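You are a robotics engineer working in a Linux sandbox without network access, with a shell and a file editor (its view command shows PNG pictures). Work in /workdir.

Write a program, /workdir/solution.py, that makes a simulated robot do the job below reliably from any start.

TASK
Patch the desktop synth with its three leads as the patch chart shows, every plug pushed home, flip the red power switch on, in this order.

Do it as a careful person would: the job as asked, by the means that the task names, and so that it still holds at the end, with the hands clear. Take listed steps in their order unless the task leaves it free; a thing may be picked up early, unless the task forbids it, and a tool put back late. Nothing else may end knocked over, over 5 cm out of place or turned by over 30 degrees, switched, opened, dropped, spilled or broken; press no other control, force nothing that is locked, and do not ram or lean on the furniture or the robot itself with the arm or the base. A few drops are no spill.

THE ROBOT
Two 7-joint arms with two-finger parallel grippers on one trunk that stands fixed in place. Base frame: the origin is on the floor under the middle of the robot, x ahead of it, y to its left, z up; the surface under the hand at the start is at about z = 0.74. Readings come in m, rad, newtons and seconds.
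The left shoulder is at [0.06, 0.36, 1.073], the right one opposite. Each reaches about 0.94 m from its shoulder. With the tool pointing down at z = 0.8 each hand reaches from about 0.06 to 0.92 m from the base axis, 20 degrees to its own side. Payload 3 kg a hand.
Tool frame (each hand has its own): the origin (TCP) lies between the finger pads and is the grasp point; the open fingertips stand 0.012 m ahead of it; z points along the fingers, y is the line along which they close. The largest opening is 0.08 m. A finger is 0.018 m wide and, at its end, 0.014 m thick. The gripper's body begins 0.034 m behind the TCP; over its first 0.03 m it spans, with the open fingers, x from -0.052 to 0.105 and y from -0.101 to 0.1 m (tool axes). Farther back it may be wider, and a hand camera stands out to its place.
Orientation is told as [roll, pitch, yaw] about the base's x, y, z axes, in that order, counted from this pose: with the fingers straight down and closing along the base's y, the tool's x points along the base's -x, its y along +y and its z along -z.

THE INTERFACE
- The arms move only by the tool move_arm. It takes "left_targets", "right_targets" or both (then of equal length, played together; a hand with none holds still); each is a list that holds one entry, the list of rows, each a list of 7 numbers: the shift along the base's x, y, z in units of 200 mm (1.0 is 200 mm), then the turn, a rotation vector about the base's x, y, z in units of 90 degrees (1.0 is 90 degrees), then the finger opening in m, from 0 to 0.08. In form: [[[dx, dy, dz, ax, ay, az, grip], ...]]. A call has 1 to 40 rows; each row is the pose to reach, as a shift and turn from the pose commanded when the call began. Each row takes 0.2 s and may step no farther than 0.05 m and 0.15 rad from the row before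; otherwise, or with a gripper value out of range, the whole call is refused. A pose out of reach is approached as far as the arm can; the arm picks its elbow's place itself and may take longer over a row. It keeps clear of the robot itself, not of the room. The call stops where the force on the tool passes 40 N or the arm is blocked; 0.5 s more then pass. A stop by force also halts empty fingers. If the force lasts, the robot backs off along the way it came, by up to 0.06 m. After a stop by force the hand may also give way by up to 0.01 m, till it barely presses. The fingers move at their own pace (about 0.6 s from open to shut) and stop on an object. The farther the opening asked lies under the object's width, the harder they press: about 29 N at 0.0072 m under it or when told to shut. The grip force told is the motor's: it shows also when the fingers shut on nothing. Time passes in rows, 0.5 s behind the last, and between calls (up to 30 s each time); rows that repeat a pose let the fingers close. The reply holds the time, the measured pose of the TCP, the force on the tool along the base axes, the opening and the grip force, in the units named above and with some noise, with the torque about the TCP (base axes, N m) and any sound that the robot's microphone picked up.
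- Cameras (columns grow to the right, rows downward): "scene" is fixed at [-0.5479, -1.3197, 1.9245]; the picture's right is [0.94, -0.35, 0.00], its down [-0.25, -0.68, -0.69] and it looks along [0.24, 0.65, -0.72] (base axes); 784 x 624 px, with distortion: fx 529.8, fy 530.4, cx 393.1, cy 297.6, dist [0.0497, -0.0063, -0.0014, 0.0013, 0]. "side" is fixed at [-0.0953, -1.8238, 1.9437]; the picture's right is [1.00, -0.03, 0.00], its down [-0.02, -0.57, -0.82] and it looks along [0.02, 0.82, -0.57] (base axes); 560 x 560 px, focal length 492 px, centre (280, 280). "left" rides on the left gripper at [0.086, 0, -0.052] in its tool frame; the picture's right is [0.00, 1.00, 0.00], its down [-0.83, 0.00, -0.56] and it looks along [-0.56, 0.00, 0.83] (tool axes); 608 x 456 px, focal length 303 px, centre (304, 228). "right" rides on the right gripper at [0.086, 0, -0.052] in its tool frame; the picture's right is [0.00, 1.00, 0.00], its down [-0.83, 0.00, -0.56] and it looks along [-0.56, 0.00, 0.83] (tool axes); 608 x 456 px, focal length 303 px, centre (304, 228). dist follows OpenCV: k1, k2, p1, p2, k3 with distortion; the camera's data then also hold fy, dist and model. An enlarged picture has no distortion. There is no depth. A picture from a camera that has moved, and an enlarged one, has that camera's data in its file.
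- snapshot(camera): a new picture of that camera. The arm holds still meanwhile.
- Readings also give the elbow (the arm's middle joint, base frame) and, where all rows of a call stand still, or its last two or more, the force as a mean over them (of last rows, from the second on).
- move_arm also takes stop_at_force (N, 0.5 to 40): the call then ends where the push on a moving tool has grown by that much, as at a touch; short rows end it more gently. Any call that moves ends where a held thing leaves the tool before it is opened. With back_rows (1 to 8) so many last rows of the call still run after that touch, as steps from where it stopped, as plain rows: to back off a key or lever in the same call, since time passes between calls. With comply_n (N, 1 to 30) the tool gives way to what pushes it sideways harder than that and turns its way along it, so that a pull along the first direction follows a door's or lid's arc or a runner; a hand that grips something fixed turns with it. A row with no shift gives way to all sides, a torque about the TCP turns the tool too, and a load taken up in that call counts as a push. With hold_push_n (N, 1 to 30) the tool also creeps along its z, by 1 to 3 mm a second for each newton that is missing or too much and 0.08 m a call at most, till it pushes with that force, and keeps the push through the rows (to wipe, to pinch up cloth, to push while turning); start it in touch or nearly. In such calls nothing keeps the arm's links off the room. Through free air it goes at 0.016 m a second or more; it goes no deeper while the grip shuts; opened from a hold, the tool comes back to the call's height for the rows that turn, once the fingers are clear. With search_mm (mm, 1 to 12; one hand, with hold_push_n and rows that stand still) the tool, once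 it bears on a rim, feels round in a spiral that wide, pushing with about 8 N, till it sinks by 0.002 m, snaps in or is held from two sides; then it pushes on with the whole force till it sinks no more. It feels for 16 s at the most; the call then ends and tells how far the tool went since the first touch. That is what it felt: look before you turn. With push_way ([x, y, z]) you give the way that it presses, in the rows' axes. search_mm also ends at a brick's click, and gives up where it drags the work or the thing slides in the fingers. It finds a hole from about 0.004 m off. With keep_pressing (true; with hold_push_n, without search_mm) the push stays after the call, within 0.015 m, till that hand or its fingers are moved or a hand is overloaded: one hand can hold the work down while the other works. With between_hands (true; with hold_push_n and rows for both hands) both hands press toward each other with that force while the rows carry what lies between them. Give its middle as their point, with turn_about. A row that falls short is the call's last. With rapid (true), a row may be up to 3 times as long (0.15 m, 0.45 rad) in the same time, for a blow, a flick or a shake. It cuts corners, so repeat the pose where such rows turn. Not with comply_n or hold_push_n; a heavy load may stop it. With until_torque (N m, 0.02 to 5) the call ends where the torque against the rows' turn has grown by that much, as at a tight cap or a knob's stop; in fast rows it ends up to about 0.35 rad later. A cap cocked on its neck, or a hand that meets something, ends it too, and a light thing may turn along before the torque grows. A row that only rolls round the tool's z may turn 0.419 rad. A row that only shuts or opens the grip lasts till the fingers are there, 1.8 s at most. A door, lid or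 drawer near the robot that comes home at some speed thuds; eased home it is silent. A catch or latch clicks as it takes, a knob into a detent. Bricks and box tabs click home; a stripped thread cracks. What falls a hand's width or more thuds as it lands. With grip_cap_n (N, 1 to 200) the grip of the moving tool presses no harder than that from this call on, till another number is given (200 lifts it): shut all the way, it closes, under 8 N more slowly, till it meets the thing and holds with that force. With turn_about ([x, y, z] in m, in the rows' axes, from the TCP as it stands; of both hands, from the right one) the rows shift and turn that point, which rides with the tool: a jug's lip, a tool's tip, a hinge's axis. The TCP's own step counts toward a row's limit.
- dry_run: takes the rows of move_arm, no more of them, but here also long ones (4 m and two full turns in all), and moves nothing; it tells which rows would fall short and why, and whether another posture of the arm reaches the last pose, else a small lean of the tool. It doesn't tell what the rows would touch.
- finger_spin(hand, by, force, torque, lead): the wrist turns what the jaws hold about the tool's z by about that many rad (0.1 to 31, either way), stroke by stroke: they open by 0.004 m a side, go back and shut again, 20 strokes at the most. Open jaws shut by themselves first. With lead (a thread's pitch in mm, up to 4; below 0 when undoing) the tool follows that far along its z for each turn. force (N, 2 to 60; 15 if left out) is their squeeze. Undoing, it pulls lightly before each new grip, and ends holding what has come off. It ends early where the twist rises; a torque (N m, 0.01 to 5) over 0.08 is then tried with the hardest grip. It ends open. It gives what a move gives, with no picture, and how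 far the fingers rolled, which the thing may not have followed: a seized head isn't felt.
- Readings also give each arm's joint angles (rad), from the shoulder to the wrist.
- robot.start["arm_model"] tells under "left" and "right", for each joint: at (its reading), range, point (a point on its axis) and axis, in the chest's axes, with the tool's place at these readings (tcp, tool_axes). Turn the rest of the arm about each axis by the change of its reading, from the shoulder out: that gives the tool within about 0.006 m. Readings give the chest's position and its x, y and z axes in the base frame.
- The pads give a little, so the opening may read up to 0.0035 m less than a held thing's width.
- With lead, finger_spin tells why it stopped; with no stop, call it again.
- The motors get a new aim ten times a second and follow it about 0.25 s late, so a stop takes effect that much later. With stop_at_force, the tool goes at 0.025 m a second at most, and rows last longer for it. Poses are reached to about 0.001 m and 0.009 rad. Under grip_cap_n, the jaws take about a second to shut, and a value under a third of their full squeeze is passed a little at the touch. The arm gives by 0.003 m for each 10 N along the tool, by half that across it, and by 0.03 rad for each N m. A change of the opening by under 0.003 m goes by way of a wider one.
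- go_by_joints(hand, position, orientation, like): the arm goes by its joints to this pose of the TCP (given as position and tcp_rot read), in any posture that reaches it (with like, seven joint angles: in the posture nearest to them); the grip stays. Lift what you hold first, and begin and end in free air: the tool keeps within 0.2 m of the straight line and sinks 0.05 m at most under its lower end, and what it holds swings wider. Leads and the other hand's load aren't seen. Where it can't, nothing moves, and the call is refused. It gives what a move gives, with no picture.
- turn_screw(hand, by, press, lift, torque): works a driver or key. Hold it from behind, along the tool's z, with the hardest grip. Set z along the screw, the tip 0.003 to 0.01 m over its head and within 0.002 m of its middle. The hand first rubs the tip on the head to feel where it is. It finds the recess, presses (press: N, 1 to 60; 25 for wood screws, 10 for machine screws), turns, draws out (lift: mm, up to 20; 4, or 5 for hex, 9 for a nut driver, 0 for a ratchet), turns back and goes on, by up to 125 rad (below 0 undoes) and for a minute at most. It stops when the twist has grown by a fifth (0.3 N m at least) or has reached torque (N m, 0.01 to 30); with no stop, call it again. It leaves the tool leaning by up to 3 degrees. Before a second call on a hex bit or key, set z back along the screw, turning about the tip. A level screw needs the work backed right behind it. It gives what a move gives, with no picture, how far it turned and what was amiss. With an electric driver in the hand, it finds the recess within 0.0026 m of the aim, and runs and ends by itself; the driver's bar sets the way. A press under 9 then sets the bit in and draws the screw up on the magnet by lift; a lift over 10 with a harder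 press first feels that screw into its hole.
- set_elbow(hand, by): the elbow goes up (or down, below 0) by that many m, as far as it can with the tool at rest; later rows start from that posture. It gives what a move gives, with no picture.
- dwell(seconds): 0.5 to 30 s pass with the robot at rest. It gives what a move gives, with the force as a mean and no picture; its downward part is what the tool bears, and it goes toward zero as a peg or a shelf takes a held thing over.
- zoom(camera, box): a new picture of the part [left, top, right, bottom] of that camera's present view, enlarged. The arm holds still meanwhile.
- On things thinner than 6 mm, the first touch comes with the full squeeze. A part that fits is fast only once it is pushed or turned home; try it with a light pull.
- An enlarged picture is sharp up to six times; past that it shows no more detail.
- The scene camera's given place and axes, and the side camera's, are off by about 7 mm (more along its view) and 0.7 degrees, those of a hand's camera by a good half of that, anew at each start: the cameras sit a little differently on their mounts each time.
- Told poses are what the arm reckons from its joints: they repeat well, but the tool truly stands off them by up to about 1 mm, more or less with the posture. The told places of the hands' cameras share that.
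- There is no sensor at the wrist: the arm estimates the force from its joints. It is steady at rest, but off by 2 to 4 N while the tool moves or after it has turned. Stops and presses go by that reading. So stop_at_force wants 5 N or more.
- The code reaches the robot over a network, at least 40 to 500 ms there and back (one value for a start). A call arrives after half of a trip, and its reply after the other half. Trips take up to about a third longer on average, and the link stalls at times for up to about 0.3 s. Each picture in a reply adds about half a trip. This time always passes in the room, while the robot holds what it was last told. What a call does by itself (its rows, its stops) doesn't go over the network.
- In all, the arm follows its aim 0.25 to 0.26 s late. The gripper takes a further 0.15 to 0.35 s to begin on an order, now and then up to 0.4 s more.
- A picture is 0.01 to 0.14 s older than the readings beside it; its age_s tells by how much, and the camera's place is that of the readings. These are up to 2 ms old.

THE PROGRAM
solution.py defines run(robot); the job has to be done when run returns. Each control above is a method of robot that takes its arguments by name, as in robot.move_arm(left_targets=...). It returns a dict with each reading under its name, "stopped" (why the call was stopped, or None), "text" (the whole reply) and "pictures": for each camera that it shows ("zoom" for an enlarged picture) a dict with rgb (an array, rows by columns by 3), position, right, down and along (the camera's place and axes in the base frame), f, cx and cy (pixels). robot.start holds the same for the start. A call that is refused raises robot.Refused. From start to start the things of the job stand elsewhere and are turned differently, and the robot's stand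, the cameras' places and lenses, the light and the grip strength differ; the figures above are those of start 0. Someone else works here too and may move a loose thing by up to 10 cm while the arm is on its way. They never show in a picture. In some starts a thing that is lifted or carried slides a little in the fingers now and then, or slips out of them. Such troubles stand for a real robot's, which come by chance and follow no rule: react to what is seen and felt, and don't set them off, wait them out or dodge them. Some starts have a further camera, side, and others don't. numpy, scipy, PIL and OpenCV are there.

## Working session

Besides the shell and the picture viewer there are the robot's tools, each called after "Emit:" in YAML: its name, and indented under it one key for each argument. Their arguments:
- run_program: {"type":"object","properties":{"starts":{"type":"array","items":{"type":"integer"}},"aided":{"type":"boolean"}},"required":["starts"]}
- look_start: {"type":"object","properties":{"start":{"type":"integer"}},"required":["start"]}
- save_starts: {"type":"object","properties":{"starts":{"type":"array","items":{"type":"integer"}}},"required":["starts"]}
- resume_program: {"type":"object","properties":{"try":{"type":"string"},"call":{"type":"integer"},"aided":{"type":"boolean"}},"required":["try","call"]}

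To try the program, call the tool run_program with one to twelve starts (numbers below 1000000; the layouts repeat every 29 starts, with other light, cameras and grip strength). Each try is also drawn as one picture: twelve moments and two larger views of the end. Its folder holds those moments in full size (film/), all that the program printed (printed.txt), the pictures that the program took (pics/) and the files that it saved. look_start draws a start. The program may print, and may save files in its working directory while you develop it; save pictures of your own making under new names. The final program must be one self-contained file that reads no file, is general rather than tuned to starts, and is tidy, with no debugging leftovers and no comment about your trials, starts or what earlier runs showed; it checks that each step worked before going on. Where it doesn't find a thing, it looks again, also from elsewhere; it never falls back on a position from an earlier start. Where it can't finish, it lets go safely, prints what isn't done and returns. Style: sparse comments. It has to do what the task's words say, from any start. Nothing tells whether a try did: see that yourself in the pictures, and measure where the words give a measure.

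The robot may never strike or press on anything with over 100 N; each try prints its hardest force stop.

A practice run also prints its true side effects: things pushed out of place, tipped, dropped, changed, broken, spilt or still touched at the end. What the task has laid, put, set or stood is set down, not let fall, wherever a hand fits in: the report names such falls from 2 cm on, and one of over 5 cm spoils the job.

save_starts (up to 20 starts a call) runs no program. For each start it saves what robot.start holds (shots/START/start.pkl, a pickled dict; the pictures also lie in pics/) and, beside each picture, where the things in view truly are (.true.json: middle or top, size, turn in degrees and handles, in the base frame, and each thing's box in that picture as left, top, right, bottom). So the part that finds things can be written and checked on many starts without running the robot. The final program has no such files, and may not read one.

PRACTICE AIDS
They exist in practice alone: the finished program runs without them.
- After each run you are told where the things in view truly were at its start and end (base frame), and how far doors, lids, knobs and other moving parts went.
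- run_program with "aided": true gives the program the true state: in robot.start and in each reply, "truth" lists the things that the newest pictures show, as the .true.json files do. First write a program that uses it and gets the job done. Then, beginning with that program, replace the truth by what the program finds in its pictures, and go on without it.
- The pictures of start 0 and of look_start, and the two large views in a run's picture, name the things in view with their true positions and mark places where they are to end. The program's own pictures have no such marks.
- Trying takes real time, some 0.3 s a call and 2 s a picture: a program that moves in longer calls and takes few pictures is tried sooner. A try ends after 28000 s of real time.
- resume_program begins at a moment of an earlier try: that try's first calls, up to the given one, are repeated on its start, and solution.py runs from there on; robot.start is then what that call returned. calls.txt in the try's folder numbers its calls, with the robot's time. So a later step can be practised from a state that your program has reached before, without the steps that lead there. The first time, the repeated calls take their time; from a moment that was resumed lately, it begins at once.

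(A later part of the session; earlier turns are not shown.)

```bash
cd /workdir && ls . dev runs && wc dev/*.py && cat dev/see.py
```

```text
.:
dev
mont.py
pics
runs
sh.py
shots
solution.py
start0
tr.py
v

dev:
base0.py
e1.py
e2.py
e3.py
e4.py
e5.py
hook.py
m1.py
m2.py
m3.py
rig.py
see.py
t1.py
t2.py
t3.py
t4.py

runs:
002_start0
003_start0
004_start0
005_start13
005_start14
005_start2
005_start3
005_start9
006_start0
006_start11
   52   225  3218 dev/base0.py
   22    33   931 dev/e1.py
   28    55  1384 dev/e2.py
   16    35   702 dev/e3.py
   24    80  1241 dev/e4.py
   61   151  4233 dev/e5.py
   42   178  2263 dev/hook.py
   28    77  1683 dev/m1.py
   48   139  2704 dev/m2.py
   23    79  1403 dev/m3.py
   87   429  4081 dev/rig.py
  459  2628 22017 dev/see.py
   25   104  1476 dev/t1.py
   34   120  2051 dev/t2.py
   23    94  1544 dev/t3.py
   13    36   732 dev/t4.py
  985  4463 51663 total
"""Patch the desktop synth as its chart shows, then switch it on."""
import itertools

import cv2
import numpy as np
from scipy.optimize import least_squares
from scipy.spatial.transform import Rotation

UP = np.array([0.0, 0.0, 1.0])
BENCH = 0.74
SIDE = {"left": 1, "right": -1}
COLOURS = ("yellow", "green", "purple")

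# Synth frame: origin on the bench under the middle of the jack panel, x into the panel, y left.
INPUTS = {"OSC PITCH": 0.125, "LFO RATE": 0.065, "AMP IN": 0.005, "FILTER IN": -0.058, "FILTER CUTOFF": -0.093}
OUTPUTS = {"OSC OUT": 0.095, "LFO OUT": 0.035, "AMP OUT": -0.025, "FILTER OUT": -0.124}
JACKS = {**{name: np.array([0, y, 0.074]) for name, y in INPUTS.items()},
         **{name: np.array([0, y, 0.034]) for name, y in OUTPUTS.items()}}
SYNTH_DEPTH, SYNTH_HALF_WIDTH, SYNTH_HEIGHT = 0.12, 0.152, 0.112
SWITCH = np.array([0.041, -0.107, 0.118])

PIN, BARREL, BOOT = 0.030, 0.034, 0.012
BARREL_RADIUS = 0.0065


def unit(v):
    return v / np.linalg.norm(v)


def turn(vector):
    return Rotation.from_rotvec(vector).as_matrix()


def heading(v):
    return np.arctan2(v[1], v[0])


def direction(yaw, pitch=0.0):
    return np.array([np.cos(yaw) * np.cos(pitch), np.sin(yaw) * np.cos(pitch), np.sin(pitch)])


def plane_grid(origin, across, down, columns, rows):
    return origin + columns[None, :, None] * across + rows[:, None, None] * down


class Pose:
    def __init__(self, position, axes):
        self.p = np.array(position, float)
        self.R = np.array(axes, float)

    def to_base(self, points):
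        return self.p + np.asarray(points) @ self.R.T

    def to_local(self, points):
        return (np.asarray(points) - self.p) @ self.R

    def shifted(self, by):
        return Pose(self.p + by, self.R)

    def nudged(self, change):
        """Shifted and turned (a rotation vector) in its own axes."""
        return Pose(self.to_base(change[:3]), self.R @ turn(change[3:]))


class Plug:
    """The middle of a plug's barrel and the way its pin points."""

    def __init__(self, centre, axis):
        self.centre = np.array(centre, float)
        self.axis = unit(np.array(axis, float))

    def at(self, along):
        return self.centre + np.multiply.outer(along, self.axis)

    @property
    def tip(self):
        return self.at(BARREL / 2 + PIN)

    def ring(self, along, radius):
        across = unit(np.cross(UP, self.axis))
        angles = np.linspace(0, 2 * np.pi, 48, endpoint=False)[:, None]
        return self.at(along) + radius * (np.cos(angles) * across + np.sin(angles) * np.cross(self.axis, across))


class View:
    """A hand camera's picture; `mount` is the shift and turn by which the camera sits off its told place."""

    def __init__(self, picture, hand, mount):
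        self.rgb = np.asarray(picture["rgb"], np.float32)
        self.hand = hand
        self.f = picture["f"]
        self.centre = np.array([picture["cx"], picture["cy"]]) - 0.5
        u, _, v = np.linalg.svd(np.column_stack([picture[k] for k in ("right", "down", "along")]))
        self.told = Pose(picture["position"], u @ v)
        self.remount(mount)
        self.masks = {}

    def remount(self, mount):
        self.pose = self.told.nudged(mount)

    def project(self, points):
        local = self.pose.to_local(points)
        return self.centre + self.f * local[..., :2] / np.maximum(local[..., 2:], 1e-4)

    def on_level(self, pixels, z):
        flat = (np.asarray(pixels, float) - self.centre) / self.f
        rays = np.concatenate([flat, np.ones_like(flat[..., :1])], -1) @ self.pose.R.T
        return self.pose.p + rays * (z - self.pose.p[2]) / np.minimum(rays[..., 2:], -1e-4)

    def sample(self, image, points, outside=0.0):
        return read_pixels(image, self.project(points), outside)

    def mask(self, kind):
        """How well each pixel matches a colour, from 0 to 1; "grey" is the log brightness."""
        if kind not in self.masks:
            rgb = cv2.GaussianBlur(self.rgb, (0, 0), 0.6)
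            r, g, b = cv2.split(rgb)
            if kind == "grey":
                self.masks[kind] = np.log(rgb.mean(2) + 8)
            else:
                excess, low, high = {
                    "yellow": (np.minimum(r, 1.3 * g) - 1.9 * b - np.maximum(g - r, 0), 0.2, 0.6),
                    "green": (g - np.maximum(r, b), 0.05, 0.3),
                    "purple": (np.minimum(b, 1.25 * r) - g, 0.12, 0.36),
                    "red": (r - 1.6 * np.maximum(g, b) - np.abs(g - b), 0.0, 0.25),
                }[kind]
                self.masks[kind] = np.clip((excess / (rgb.max(2) + 10) - low) / (high - low), 0, 1)
        return self.masks[kind]


def read_pixels(image, pixels, outside=0.0):
    flat = np.clip(pixels, -1e4, 1e4).astype(np.float32).reshape(-1, 2)
    padded = np.resize(flat, (-(-len(flat) // 256), 256, 2))
    values = cv2.remap(image, padded, None, cv2.INTER_LINEAR, borderValue=(outside,) * 3)
    return values.reshape(-1, *image.shape[2:])[:len(flat)].reshape(*pixels.shape[:-1], *image.shape[2:])


def find_synth(views):
    """Rough pose of the synth, from a red switch on a dark top of the right size."""
    xs, ys = np.linspace(0.008, 0.112, 8), np.linspace(-0.13, 0.13, 16)
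    top = np.array([[x, y, SYNTH_HEIGHT] for x in xs for y in ys])
    beyond = np.array([[x, y, z] for y in ys for x, z in ((0, 0.095), (0, 0.085), (0.132, SYNTH_HEIGHT))])
    best, best_score = None, 1.35
    for view in views:
        grey = view.mask("grey")
        dark = np.clip((np.percentile(grey, 60) - 0.45 - grey) / 0.3, 0, 1).astype(np.float32)
        count, _, stats, centres = cv2.connectedComponentsWithStats((view.mask("red") > 0.5).astype(np.uint8))
        for i in range(1, count):
            spot = view.on_level(centres[i], BENCH + SWITCH[2])
            area = stats[i, cv2.CC_STAT_AREA] * (view.pose.to_local(spot)[2] / view.f) ** 2
            if not 1.5e-4 < area < 14e-4:
                continue
            for yaw in np.radians(np.arange(-70, 71)):
                axes = turn(UP * yaw)
                pose = Pose(spot - axes @ SWITCH, axes)
                score = (view.sample(dark, pose.to_base(top), 0.5).mean()
                         + 1 - view.sample(dark, pose.to_base(beyond), 0.5).mean())
                if score > best_score:
                    best, best_score = pose, score
    return best


def find_jacks(view, synth, reach):
    """Pixels of the jacks that show clearly within `reach` of where they are expected."""
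    step = 0.0005
    found = {}
    for name, place in JACKS.items():
        radius, half = (0.004, 16) if name in INPUTS else (0.0105, 27)
        span = np.arange(-half, half + 1) * step
        distance = np.hypot(*np.meshgrid(span, span))
        template = np.clip((distance - radius) / (2 * step) + 0.5, 0, 1)
        weight = np.abs(distance - radius) < 0.003
        size = half + int(reach / step)
        span = np.arange(-size, size + 1) * step
        centre, across = synth.to_base(place), -synth.R[:, 1]
        patch = view.sample(view.mask("grey"), plane_grid(centre, across, -UP, span, span))
        match = cv2.matchTemplate(patch, template.astype(np.float32), cv2.TM_CCOEFF_NORMED, mask=weight.astype(np.uint8))
        match = np.where(np.abs(match) <= 1, match, 0)
        row, column = np.unravel_index(match.argmax(), match.shape)
        if match.max() < 0.85 or min(row, column) == 0 or max(row, column) == len(match) - 1:
            continue
        offsets = []
        for index, (a, b, c) in ((column, match[row, column - 1:column + 2]), (row, match[row - 1:row + 2, column])):
            offsets.append((index + (a - c) / (2 * min(a - 2 * b + c, -1e-6)) - (len(match) - 1) / 2) * step)
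        found[name] = view.project(centre + offsets[0] * across - offsets[1] * UP)
    return found


def jack_errors(view, jacks, synth):
    return view.project(synth.to_base([JACKS[name] for name in jacks])) - list(jacks.values())


def upright(synth, z):
    return Pose([*synth.p[:2], z], turn(UP * heading(synth.R[:, 0])))


def track_synth(view, synth, reach):
    """The synth's pose refined by the jacks in one view, and how many jacks agree with it."""
    jacks = find_jacks(view, synth, reach)
    start = upright(synth, synth.p[2])
    spread = np.array([reach / 2, reach / 2, reach / 4, 0.004, 0.004, 2 * reach])
    while len(jacks) >= 2:
        def misfit(change):
            return np.r_[jack_errors(view, jacks, start.nudged(change * spread)).ravel() / 0.3, change]

        fitted = start.nudged(least_squares(misfit, np.zeros(6), loss="soft_l1", f_scale=2).x * spread)
        errors = np.linalg.norm(jack_errors(view, jacks, fitted), axis=1)
        if errors.max() < 0.6 + 100 * reach:
            return fitted, len(jacks)
        del jacks[list(jacks)[errors.argmax()]]
    return synth, 0


def calibrate(views, synth):
    """The synth's pose and one camera's mounting error from several views of the jacks, or None."""
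    seen = []
    for view in views:
        synth, count = track_synth(view, synth, 0.02)
        seen.append(find_jacks(view, synth, 0.003))
        if min(count, len(seen[-1])) < 4:
            return None
    start = upright(synth, BENCH)
    # One row each for the synth, the camera's mount and the arm's own error in every view.
    spread = np.array([[0.03, 0.03, 0.0007, 0.002, 0.002, 0.1], [0.003, 0.003, 0.006, 0.005, 0.005, 0.005]]
                      + [[0.0004] * 3 + [0.001] * 3] * len(views))

    def pixel_errors(change):
        values = change.reshape(spread.shape) * spread
        for view, slack in zip(views, values[2:]):
            view.remount(values[1] + slack)
        fitted = start.nudged(values[0])
        return np.concatenate([jack_errors(view, jacks, fitted).ravel() for view, jacks in zip(views, seen)])

    change = least_squares(lambda c: np.r_[pixel_errors(c) / 0.2, c], np.zeros(spread.size), loss="soft_l1", f_scale=2).x
    if np.median(np.abs(pixel_errors(change))) > 0.4 or np.abs(change[12:]).max() > 6:
        return None
    values = change.reshape(spread.shape) * spread
    return start.nudged(values[0]), values[1]


def read_chart(view, synth):
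    """Each lead's two jacks, from the panel drawn on the chart behind the synth, or None."""
    def disc(radius):
        return cv2.getStructuringElement(cv2.MORPH_ELLIPSE, (2 * radius + 1,) * 2)

    scale = view.f / view.pose.to_local(synth.to_base([0.3, 0, 0.2]))[2]
    dots = {}
    for colour in COLOURS:
        thick = cv2.morphologyEx((view.mask(colour) > 0.4).astype(np.uint8), cv2.MORPH_OPEN,
                                 disc(max(2, round(0.0045 * scale))))
        _, _, stats, centres = cv2.connectedComponentsWithStats(thick)
        dots[colour] = [c for c, (_, _, w, h, _) in zip(centres[1:], stats[1:]) if max(w, h) < 0.03 * scale][:5]
    names = list(JACKS)
    layout = np.array([JACKS[name][1:] for name in names])
    rim = 0.0092 * np.array([direction(a)[:2] for a in np.linspace(0, 2 * np.pi, 16, endpoint=False)])
    best, best_error = None, 0.003 * scale
    for pairs in itertools.product(*(itertools.combinations(dots[colour], 2) for colour in COLOURS)):
        ends = np.reshape(pairs, (6, 2))
        if np.ptp(ends[:, 1]) > 0.14 * scale or np.ptp(ends[:, 0]) > 0.5 * scale:
            continue
        # The hand cameras see the chart upside down: its inputs lie lowest in the picture, its left at the right.
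        by_height = np.argsort(-ends[:, 1])
        order = [i for row in (by_height[:3], by_height[3:]) for i in sorted(row, key=lambda i: -ends[i, 0])]
        for inputs, outputs in itertools.product(itertools.combinations(range(5), 3),
                                                 itertools.combinations(range(5, 9), 3)):
            chosen = list(inputs + outputs)
            warp = cv2.findHomography(layout[chosen], ends[order])[0]
            if warp is None:
                continue
            drawn = cv2.perspectiveTransform(layout[None], warp)[0]
            error = np.abs(drawn[chosen] - ends[order]).max()
            rims = cv2.perspectiveTransform(layout[:, None] + rim, warp)
            shades = np.median(read_pixels(view.mask("grey"), rims), 1)
            if error < best_error and shades[:5].min() > shades[5:].max():
                jack_of = {end: names[jack] for end, jack in zip(order, chosen)}
                best = {colour: (jack_of[2 * i], jack_of[2 * i + 1]) for i, colour in enumerate(COLOURS)}
                best_error = error
    return best


class Outline:
    """The convex outline of some points in a view."""

    def __init__(self, view, *points):
        pixels = view.project(np.concatenate(points))
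        self.corners = pixels[cv2.convexHull(pixels.astype(np.float32), returnPoints=False)[:, 0]]
        self.sides = np.roll(self.corners, -1, 0) - self.corners
        self.lengths = np.linalg.norm(self.sides, axis=1) + 1e-9
        self.normals = self.sides[:, ::-1] * [1, -1] / self.lengths[:, None]

    def distance(self, pixels):
        return (pixels @ self.normals.T - (self.corners * self.normals).sum(1)).max(-1)

    def walk(self, count):
        ends = np.cumsum(self.lengths)
        places = (np.arange(count) + 0.5) * ends[-1] / count
        i = np.searchsorted(ends, places)
        return self.corners[i] + self.sides[i] * (1 - (ends[i] - places) / self.lengths[i])[:, None], self.normals[i]


def barrel_outline(view, plug):
    return Outline(view, *(plug.ring(end * (BARREL / 2 - back), BARREL_RADIUS - 0.001 + back)
                           for end in (-1, 1) for back in (0, 0.001)))


def boot_outline(view, plug):
    return Outline(view, plug.ring(-BARREL / 2, 0.0044), plug.ring(-BARREL / 2 - BOOT, 0.0031))


def colour_edges(view, colour, points, normals, reach):
    """Where the colour ends along each normal, within `reach` pixels."""
    steps = np.arange(-reach - 3, reach + 3.25, 0.5)
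    lines = points[:, None] + steps[:, None] * normals[:, None]
    masks, colours = read_pixels(view.mask(colour), lines), read_pixels(view.rgb, lines)
    edges = []
    for point, normal, mask, rgb in zip(points, normals, masks, colours):
        ends = [i for i in np.flatnonzero((mask[:-1] >= 0.5) & (mask[1:] < 0.5)) if 5 <= i < len(steps) - 6]
        ends = [i for i in ends if mask[i - 5:i].max() - mask[i + 1:i + 7].min() > 0.45]
        if ends:
            i = min(ends, key=lambda i: abs(steps[i]))
            change = (np.diff(rgb[i - 4:i + 6], axis=0) ** 2).sum(1) + 1e-6
            edges.append(point + normal * (np.average(steps[i - 4:i + 5], weights=change) + 0.25))
    return np.reshape(edges, (-1, 2))


def fit_plug(views, colour, guess, spread, reach):
    """Refine a plug by its barrel's outline; also gives the share of that outline which the views confirm.

    `spread` is the doubt about the guess: along it, across it, in height, in yaw and in pitch.
    """
    across = unit(np.cross(UP, guess.axis))

    def varied(change):
        along, aside, rise, yaw, pitch = change * spread
        return Plug(guess.at(along) + aside * across + rise * UP,
                    direction(heading(guess.axis) + yaw, np.arcsin(guess.axis[2]) + pitch))

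    def misfit(change):
        plug = varied(change)
        return np.concatenate([outline(view, plug).distance(edges) / noise for view, outline, edges, noise in seen])

    change = np.zeros(5)
    for share in (1.0, 0.6, 0.3, 0.15):
        plug, seen, expected = varied(change), [], 0
        for view in views:
            scale = view.f / max(view.pose.to_local(plug.centre)[2], 0.03)
            barrel, boot = barrel_outline(view, plug), boot_outline(view, plug)
            from_behind = (plug.centre - view.pose.p) @ plug.axis > 0
            cover = boot if from_behind else Outline(view, *(plug.ring(BARREL / 2 + d, 0.0032) for d in (0, PIN)))
            points, normals = barrel.walk(60)
            parts = [(barrel_outline, points, normals, cover.distance(points) > 0.0008 * scale)]
            if from_behind:
                points, normals = boot.walk(30)
                parts.append((boot_outline, points, -normals, barrel.distance(points) < -0.0015 * scale))
            for outline, points, normals, clear in parts:
                if clear.any():
                    edges = colour_edges(view, colour, points[clear], normals[clear], max(2, share * reach * scale))
                    seen.append((view, outline, edges, 0.5 + 0.00015 * scale))
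                    expected += clear.sum()
        if not seen:
            return guess, 0.0
        change = least_squares(lambda c: np.r_[misfit(c), c], change, loss="cauchy", f_scale=1 + 4 * share).x
    return varied(change), np.sum(np.abs(misfit(change)) < 2) / expected


def find_plugs(view, colour, bench, ignore=()):
    """The plugs of a colour that lie on the bench in this view, the clearest first."""
    level = bench + BARREL_RADIUS
    mask = view.mask(colour).copy()
    for plug in ignore:
        if view.pose.to_local(plug.centre)[2] > 0.04:
            hull = Outline(view, plug.ring(-0.02, 0.009), plug.ring(0.02, 0.009))
            cv2.fillConvexPoly(mask, hull.corners.round().astype(np.int32), 0)
    step, corner = 0.001, np.array([0.2, -0.7, level])
    grid = plane_grid(corner, np.eye(3)[1], np.eye(3)[0], np.arange(1400) * step, np.arange(850) * step)
    plan = view.sample(mask, grid)
    thick = (cv2.GaussianBlur(plan, (0, 0), 5) > 0.56).astype(np.uint8)
    count, labels, stats, _ = cv2.connectedComponentsWithStats(thick)

    def patch(alongs, asides):
        return np.array([[a, b, 0] for a in alongs for b in asides]) * 0.001

    inside = patch(range(-15, 16, 3), (-4, 0, 4))
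    flanks = patch(range(-15, 16, 3), (-9, 9))
    ends = patch((-23, -20, 20, 23), (-5, -2, 2, 5))
    turns = Rotation.from_rotvec(np.radians(np.arange(0, 180, 6))[:, None] * UP).as_matrix()
    found = []
    for i in range(1, count):
        if not 20 < stats[i, cv2.CC_STAT_AREA] < 2500:
            continue
        spots = grid[::2, ::2][labels[::2, ::2] == i]
        if not len(spots):
            continue
        scores = sum(weight * view.sample(mask, spots[:, None, None] + part @ turns.transpose(0, 2, 1)).mean(-1)
                     for weight, part in ((1, inside), (-0.6, flanks), (-0.5, ends)))
        while scores.max() > 0.4:
            spot, angle = np.unravel_index(scores.argmax(), scores.shape)
            centre = spots[spot]
            scores[np.linalg.norm(spots - centre, axis=1) < 0.012] = 0
            tails = [(tail_score(view, colour, Plug(centre, way * turns[angle][:, 0])), way) for way in (1, -1)]
            tail, way = max(tails)
            if tail < 0.9:
                continue
            plug, quality = fit_plug([view], colour, Plug(centre, way * turns[angle][:, 0]),
                                     np.array([0.003, 0.003, 0.0002, 0.15, 0.01]), 0.003)
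            if quality > 0.4 and all(np.linalg.norm(plug.centre - other.centre) > 0.011 for _, other in found):
                found.append((quality + tail, plug))
    return [plug for _, plug in sorted(found, key=lambda item: -item[0])]


def tail_score(view, colour, plug):
    """Up to 1 for a black boot behind the barrel plus up to 1 for a cable behind that."""
    across = unit(np.cross(UP, plug.axis))
    boot = plug.at(-np.array([0.022, 0.024, 0.026]))
    bright = np.log(view.rgb.max(2) + 8)
    beside = max(np.median(view.sample(bright, boot + way * 0.011 * across)) for way in (1, -1))
    dark = np.clip((beside - view.sample(bright, boot, 9.0).mean() - 0.2) / 0.6, 0, 1)
    fan = plug.at(-np.array([0.033, 0.036, 0.039, 0.042]))[:, None] + np.linspace(-0.005, 0.005, 11)[:, None] * across
    return dark + min(1.0, 2 * view.sample(view.mask(colour), fan).max(1).mean())


def fit_held_plug(view, colour, guess):
    """A plug between the fingers, seen from the side, and a score up to 2. It is sought in the guess's upright plane."""
    step, half = 0.00025, 0.07
    sight = unit(guess.centre - view.pose.p)
    upward = unit(np.cross(guess.axis, sight))
    upward *= np.sign(upward[2])
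    span = np.arange(-half, half + step / 2, step)
    grid = plane_grid(guess.centre, guess.axis, upward, span, span)
    mask = view.sample(view.mask(colour), grid)
    shades = np.log(view.sample(view.rgb, grid) + 12)

    def points(alongs, heights):
        return np.array([a + 1j * h for a in alongs for h in heights]) * 0.001

    front = points((11, 13, 15), (-5.5, -3, 0, 3, 5.5))
    rear = points((-15.5, -14), (-5, -3))
    around = np.r_[points((11, 13, 15), (-7.5, 7.5)), points((19, 20), (-5, -2, 0, 2, 5)), points((-20, -24), (-2, 0, 2))]
    pin_edges = points(range(19, 45, 2), (-3.15, 3.15))
    barrel_edges = points((10, 12, 14, 15), (-6.5, 6.5))
    boot_edges = np.r_[points((-20,), (-4.1, 4.1)), points((-23,), (-3.75, 3.75)), points((-26,), (-3.4, 3.4))]

    best = np.zeros(3)
    for blur, widths, counts in ((2.5, (0.012, 0.009, 0.42), (17, 25, 25)), (1.5, (0.002, 0.0015, 0.06), (9, 13, 13)),
                                 (1.0, (0.0005, 0.0004, 0.015), (5, 9, 9))):
        slope = np.linalg.norm(np.gradient(cv2.GaussianBlur(shades, (0, 0), blur), axis=0), axis=2) * blur
        edge, soft = slope / (slope + 0.15), cv2.GaussianBlur(mask, (0, 0), 1.5 * blur)
        trials = best + np.array(list(itertools.product(*(np.linspace(-w, w, n) for w, n in zip(widths, counts)))))

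        def mean(image, shape):
            moved = shape * np.exp(1j * trials[:, 2:]) + trials[:, :1] + 1j * trials[:, 1:2]
            return read_pixels(image, (np.stack([moved.real, moved.imag], -1) + half) / step).mean(1)

        scores = (0.8 * mean(soft, front) + 0.2 * mean(soft, rear) - 0.8 * mean(soft, around)
                  + mean(edge, np.r_[pin_edges, barrel_edges, boot_edges]))
        best = trials[scores.argmax()]
    across = unit(np.cross(UP, guess.axis))
    rise = upward - sight * (upward @ across) / (sight @ across)
    return Plug(guess.at(best[0]) + best[1] * rise, guess.axis + np.tan(best[2]) * rise), scores.max()
```

```bash
cd /workdir && cat dev/rig.py dev/e5.py dev/hook.py sh.py
```

```text
TOOL_DOWN = np.diag([-1.0, 1.0, -1.0])
CAMERA = Pose([0.087, 0, -0.052], np.array([[0, 1, 0], [-0.827, 0, -0.562], [-0.562, 0, 0.827]]).T)


def hand_pose(position, yaw=0.0, lean=0.0, roll=0.0):
    """The fingers point down and `lean` toward `yaw`; the camera trails behind them."""
    return Pose(position, Rotation.from_euler("ZXY", [yaw, roll, -lean]).as_matrix() @ TOOL_DOWN)


def rotation_between(start, end):
    return Rotation.from_matrix(end.R @ start.R.T).as_rotvec()


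class Arms:
    """Moves the hands to poses in the base frame and takes their pictures."""

    def __init__(self, robot):
        self.robot = robot
        self.reply = robot.start
        self.aim = {hand: self.pose(hand) for hand in SIDE}
        self.grip = {hand: min(0.08, self.width(hand)) for hand in SIDE}
        self.mount = {hand: np.zeros(6) for hand in SIDE}
        self.heard = ""

    def pose(self, hand):
        axes = Rotation.from_euler("xyz", self.reply[hand + "_tcp_rot"]).as_matrix() @ TOOL_DOWN
        return Pose(self.reply[hand + "_position"], axes)

    def width(self, hand):
        return self.reply[hand + "_width"]

    def force(self, hand):
        return np.array(self.reply[hand + "_ft_force"])

    def steps(self, hand, waypoints, step, angle):
        poses, start = [], self.aim[hand]
        for end in waypoints:
            rotation = rotation_between(start, end)
            count = int(np.ceil(max(np.linalg.norm(end.p - start.p) / step, np.linalg.norm(rotation) / angle)))
            poses += [Pose(start.p + (end.p - start.p) * k / count, turn(rotation * k / count) @ start.R)
                      for k in range(1, count + 1)]
            start = end
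        return poses or [start]

    def move_together(self, paths, step=0.04, angle=0.14, settle=0, **options):
        """Follow each hand's waypoints; tells whether the hands got there."""
        poses = {hand: self.steps(hand, path, step, angle) for hand, path in paths.items()}
        length = max(map(len, poses.values())) + settle
        poses = {hand: path + path[-1:] * (length - len(path)) for hand, path in poses.items()}
        for first in range(0, length, 40):
            targets = {}
            for hand, path in poses.items():
                start = self.aim[hand]
                targets[hand + "_targets"] = [[
                    np.r_[(pose.p - start.p) / 0.2, rotation_between(start, pose) / (np.pi / 2), self.grip[hand]].tolist()
                    for pose in path[first:first + 40]]]
                self.aim[hand] = path[first:first + 40][-1]
            self.reply = self.robot.move_arm(**targets, **options)
            self.heard += "".join(line for line in self.reply["text"].splitlines() if line.startswith("heard"))
            short = [hand for hand in poses if self.reply["stopped"] or self.is_short(hand)]
            if short:
                self.aim.update({hand: self.pose(hand) for hand in short})
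                return False
        return True

    def is_short(self, hand):
        pose, aim = self.pose(hand), self.aim[hand]
        return np.linalg.norm(pose.p - aim.p) > 0.009 or np.linalg.norm(rotation_between(pose, aim)) > 0.06

    def move(self, hand, *waypoints, grip=None, **options):
        if grip is not None:
            self.grip[hand] = grip
        return self.move_together({hand: waypoints}, **options)

    def look(self, hand):
        return View(self.robot.snapshot(camera=hand)["pictures"][hand], hand, self.mount[hand])

    def look_closely(self, hand, point, half_width):
        local = CAMERA.to_local(self.pose(hand).to_local(point))
        lens = self.robot.start["pictures"][hand]
        size = np.array(lens["rgb"].shape[1::-1])
        half = size / size[0] * np.clip(lens["f"] * half_width / local[2], size[0] / 12, size[0] / 2.2)
        centre = np.clip(size / 2 + lens["f"] * local[:2] / local[2], half, size - half)
        box = np.r_[centre - half, centre + half].round().astype(int).tolist()
        return View(self.robot.zoom(camera=hand, box=box)["pictures"]["zoom"], hand, self.mount[hand])
LEAN=np.radians(30)
def run(robot):
    A=Arms(robot); rad=np.radians
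    park={h:hand_pose([0.45,0.4*s,1.05]) for h,s in SIDE.items()}
    S=find_synth([View(robot.start['pictures'][h],h,np.zeros(6)) for h in SIDE]); yaw=heading(S.R[:,0]); SY={}
    A.move('right',park['right'])
    for h,s in SIDE.items():
        vs=[]
        for p,l,y in [((-0.07,0,0.08),30,0),((-0.07,0.09*s,0.14),25,-35*s),((-0.05,0,0.16),0,0)]:
            A.move(h,hand_pose(S.to_base(p),yaw+rad(y),rad(l)),settle=3); vs.append(A.look(h))
        S,A.mount[h]=calibrate(vs,S); SY[h]=S
        if h=='left': A.move(h,hand_pose(S.to_base([-0.12,0.3,0.2]),yaw-rad(90),LEAN))
    def truth(col):
        out=[]
        for t in robot.truth:
            if t['name']==col+' synth plug':
                d=direction(rad(t['yaw']+90),rad(t['tilt']-90)); out.append(Plug(np.array(t['centre'])-0.009*d,d))
        return out
    def at(h,z): return Pose([*A.aim[h].p[:2],z],A.aim[h].R)
    def pick(h,col,key):
        t=min(truth(col),key=key); y=heading(t.axis); g=hand_pose([*t.at(-0.007)[:2],0.7548],y,LEAN)
        A.move(h,at(h,0.93),hand_pose([*t.at(-0.01)[:2],0.90],y,0),settle=2,grip=0.08)
        v=A.look(h); ps=find_plugs(v,col,0.74); log('found',[(p.centre-t.centre)*1000 for p in ps])
        A.move(h,g.shifted(UP*0.1),g.shifted(UP*0.03),grip=0.028)
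        A.move(h,g,step=0.006,stop_at_force=10); A.look('left')
        A.move(h,grip=0.0)
    def insert(h,col,name):
        o='left'; J=JACKS[name]; S=SY[h]; yaw=heading(S.R[:,0])
        A.move_together({h:[hand_pose(S.to_base(J+[-0.068,0,0.009]),yaw,LEAN)],o:[hand_pose(S.to_base([-0.08,J[1]+0.19,0.125]),yaw-rad(90),LEAN)]},settle=3,step=0.02)
        SY[h],c=track_synth(A.look(h),SY[h],0.012); S=SY[h]; P=A.pose(h)
        ax=P.R@[-np.cos(LEAN),0,np.sin(LEAN)]; g=Plug(P.p+0.007*ax-0.009*UP,ax)
        So,c2=track_synth(A.look(o),S,0.008)
        p,q=fit_held_plug(A.look_closely(o,g.centre+0.01*ax,0.06),col,g)
        t=min(truth(col),key=lambda t:np.linalg.norm(t.centre-g.centre))
        log('held',c,c2,'obs-own',(So.to_base(J)-S.to_base(J))*1000,'q%.2f'%q,'vs guess',(p.tip-g.tip)*1000,'vs truth',(p.tip-t.tip)*1000,np.degrees(np.arcsin([p.axis[2],t.axis[2]])))
        n=S.R[:,0]; R=turn(np.cross(p.axis,n))@P.R; G=Pose(S.to_base(J)-R@P.to_local(p.tip),R)
        A.move(h,G.shifted(-0.004*n),step=0.005)
        A.move(h,G.shifted(0.012*n),step=0.0015,stop_at_force=8); log('depth',(A.pose(h).p-G.p)*1000)
        A.move(h,G.shifted(0.035*n),step=0.002,stop_at_force=15,settle=1); log('depth',(A.pose(h).p-G.p)*1000)
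        SY[h],c=track_synth(A.look(h),SY[h],0.008); log('moved',c,(SY[h].to_base(J)-S.to_base(J))*1000)
        A.look_closely(o,S.to_base(J)-0.02*n,0.06)
        A.move(h,Pose(A.pose(h).p,A.aim[h].R)); A.move(h,grip=0.021)
        A.move_together({h:[A.aim[h].shifted(0.02*UP-0.008*n),A.aim[h].shifted(0.14*UP-0.03*n)],o:[hand_pose(S.to_base([-0.12,0.36,0.2]),yaw-rad(90),rad(20))]})
        A.look(o)
    h='right'; S=SY[h]; yaw=heading(S.R[:,0])
    front=lambda name,d,z:hand_pose(S.to_base([-d,JACKS[name][1],z]),yaw,LEAN)
    A.look(h); pick(h,'green',lambda t:t.centre[0])
    A.move(h,at(h,0.80),front('LFO OUT',0.12,0.07),step=0.02); insert(h,'green','LFO OUT')
    A.move(h,hand_pose([0.6,-0.15,0.95])); A.look(h)
    pick(h,'yellow',lambda t:t.centre[1])
    A.move(h,at(h,0.79),hand_pose(S.to_base([-0.13,S.to_local(A.aim[h].p)[1],0.12]),yaw,LEAN),step=0.02)
    for z in (0.90,0.95,1.0): A.move(h,at(h,z),settle=2); A.look('left')
    A.move(h,front('OSC OUT',0.14,0.26),step=0.025); A.look('left')
    A.move(h,front('OSC OUT',0.14,0.06),step=0.02); A.look('left')
    insert(h,'yellow','OSC OUT')
    pick(h,'green',lambda t:t.centre[2])
    A.move(h,A.aim[h].shifted([-0.025,0,0.02]),A.aim[h].shifted([-0.03,0,0.07]),front('FILTER CUTOFF',0.08,0.085),step=0.02); insert(h,'green','FILTER CUTOFF')
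    pick(h,'yellow',lambda t:t.centre[2])
    A.move(h,A.aim[h].shifted([-0.025,0,0.02]),A.aim[h].shifted([-0.03,0,0.11]),front('LFO OUT',0.085,0.13),step=0.02);A.look('left')
    A.move(h,front('FILTER IN',0.08,0.13),step=0.02); insert(h,'yellow','FILTER IN')
    A.move(h,hand_pose(S.to_base([-0.07,0,0.22]),yaw,-0.2),grip=0.08,settle=2); A.look(h)


# ---- development hooks
import pickle as _pk, inspect as _in, traceback as _tb
np.set_printoptions(precision=1,suppress=True,linewidth=220)
_log=open('log.txt','w',buffering=1)
def log(*a): print(*a,file=_log)
def _who():
    return '<'.join([f.function for f in _in.stack(0)[2:9] if f.function not in('move','move_together','call','look','look_closely','run','_run','<module>','main')][:2])
class _Spy:
    def __init__(s,r): s._r=r; s.start=r.start; s.Refused=r.Refused; s.n=0; s.last=r.start; s.truth=r.start.get('truth'); s.seen={}; s.arms=None
    def __getattr__(s,name):
        def call(**kw):
            s.n+=1
            try: r=getattr(s._r,name)(**kw)
            except Exception as e: log(s.n,name,'REFUSED',e); raise
            s.truth=r.get('truth')
            if name in('snapshot','zoom'):
                P=list(r['pictures'].values())[0]; h=kw['camera']
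                _pk.dump(dict(pic=P,hand=h,mount=s.arms.mount.get(h) if s.arms else None,reply={'truth':s.truth},last={k:v for k,v in s.last.items() if k not in('pictures','truth')}),open(f'p{s.n:03d}.pkl','wb'))
                log(s.n,name,h,_who())
            elif 't' in r:
                s.last=r
                for h in [h for h in SIDE if h+'_targets' in kw or kw.get('hand')==h] or SIDE:
                    log(s.n,'t%.0f'%r['t'],_who(),h[0],np.array(r[h+'_position'])*1000,np.degrees(r[h+'_tcp_rot']),'F',r[h+'_ft_force'],'w%.1f'%(r[h+'_width']*1000),'STOP '+r['stopped'] if r['stopped'] else '')
                ex=[l for l in r['text'].split('\n') if not l.startswith(('left_','right_','chest','t:','left joints allow','right joints allow','head pan'))]
                if ex: log('    !!',ex)
            else: log(s.n,name,r['text'])
            for k in [c+' synth plug' for c in COLOURS]+['desktop synth']:
                v=[(t['centre'],t['yaw'],t['tilt']) for t in s.truth or [] if t['name']==k]
                if v and not all(x in s.seen.get(k,[]) for x in v): log('    T',k[:7],v); s.seen[k]=v
            return r
        return call
_init=Arms.__init__
def _i(self,robot): _init(self,robot); robot.arms=self
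Arms.__init__=_i
_run=run
def run(robot):
    global SPY
    SPY=_Spy(robot)
    try: _run(SPY)
    except Exception: log(_tb.format_exc()); raise
import pickle,sys,cv2,numpy as np
# usage: sh.py out cols scale files...
out,cols,sc=sys.argv[1],int(sys.argv[2]),float(sys.argv[3])
ims=[]
for f in sys.argv[4:]:
    im=pickle.load(open(f,'rb'))['pic']['rgb'][:,:,::-1] if f.endswith('pkl') else cv2.imread(f)
    if im.shape[:2]==(456,608): im=im[::-1,::-1]
    im=cv2.resize(im,(int(608*sc),int(456*sc)),interpolation=cv2.INTER_AREA if sc<1 else cv2.INTER_CUBIC)
    cv2.putText(im,f.split('/')[-1][:-4],(3,14),0,0.5,(0,255,255),1)
    ims.append(im)
while len(ims)%cols: ims.append(ims[0]*0)
cv2.imwrite('v/'+out+'.png',np.vstack([np.hstack(ims[i:i+cols]) for i in range(0,len(ims),cols)]))
```

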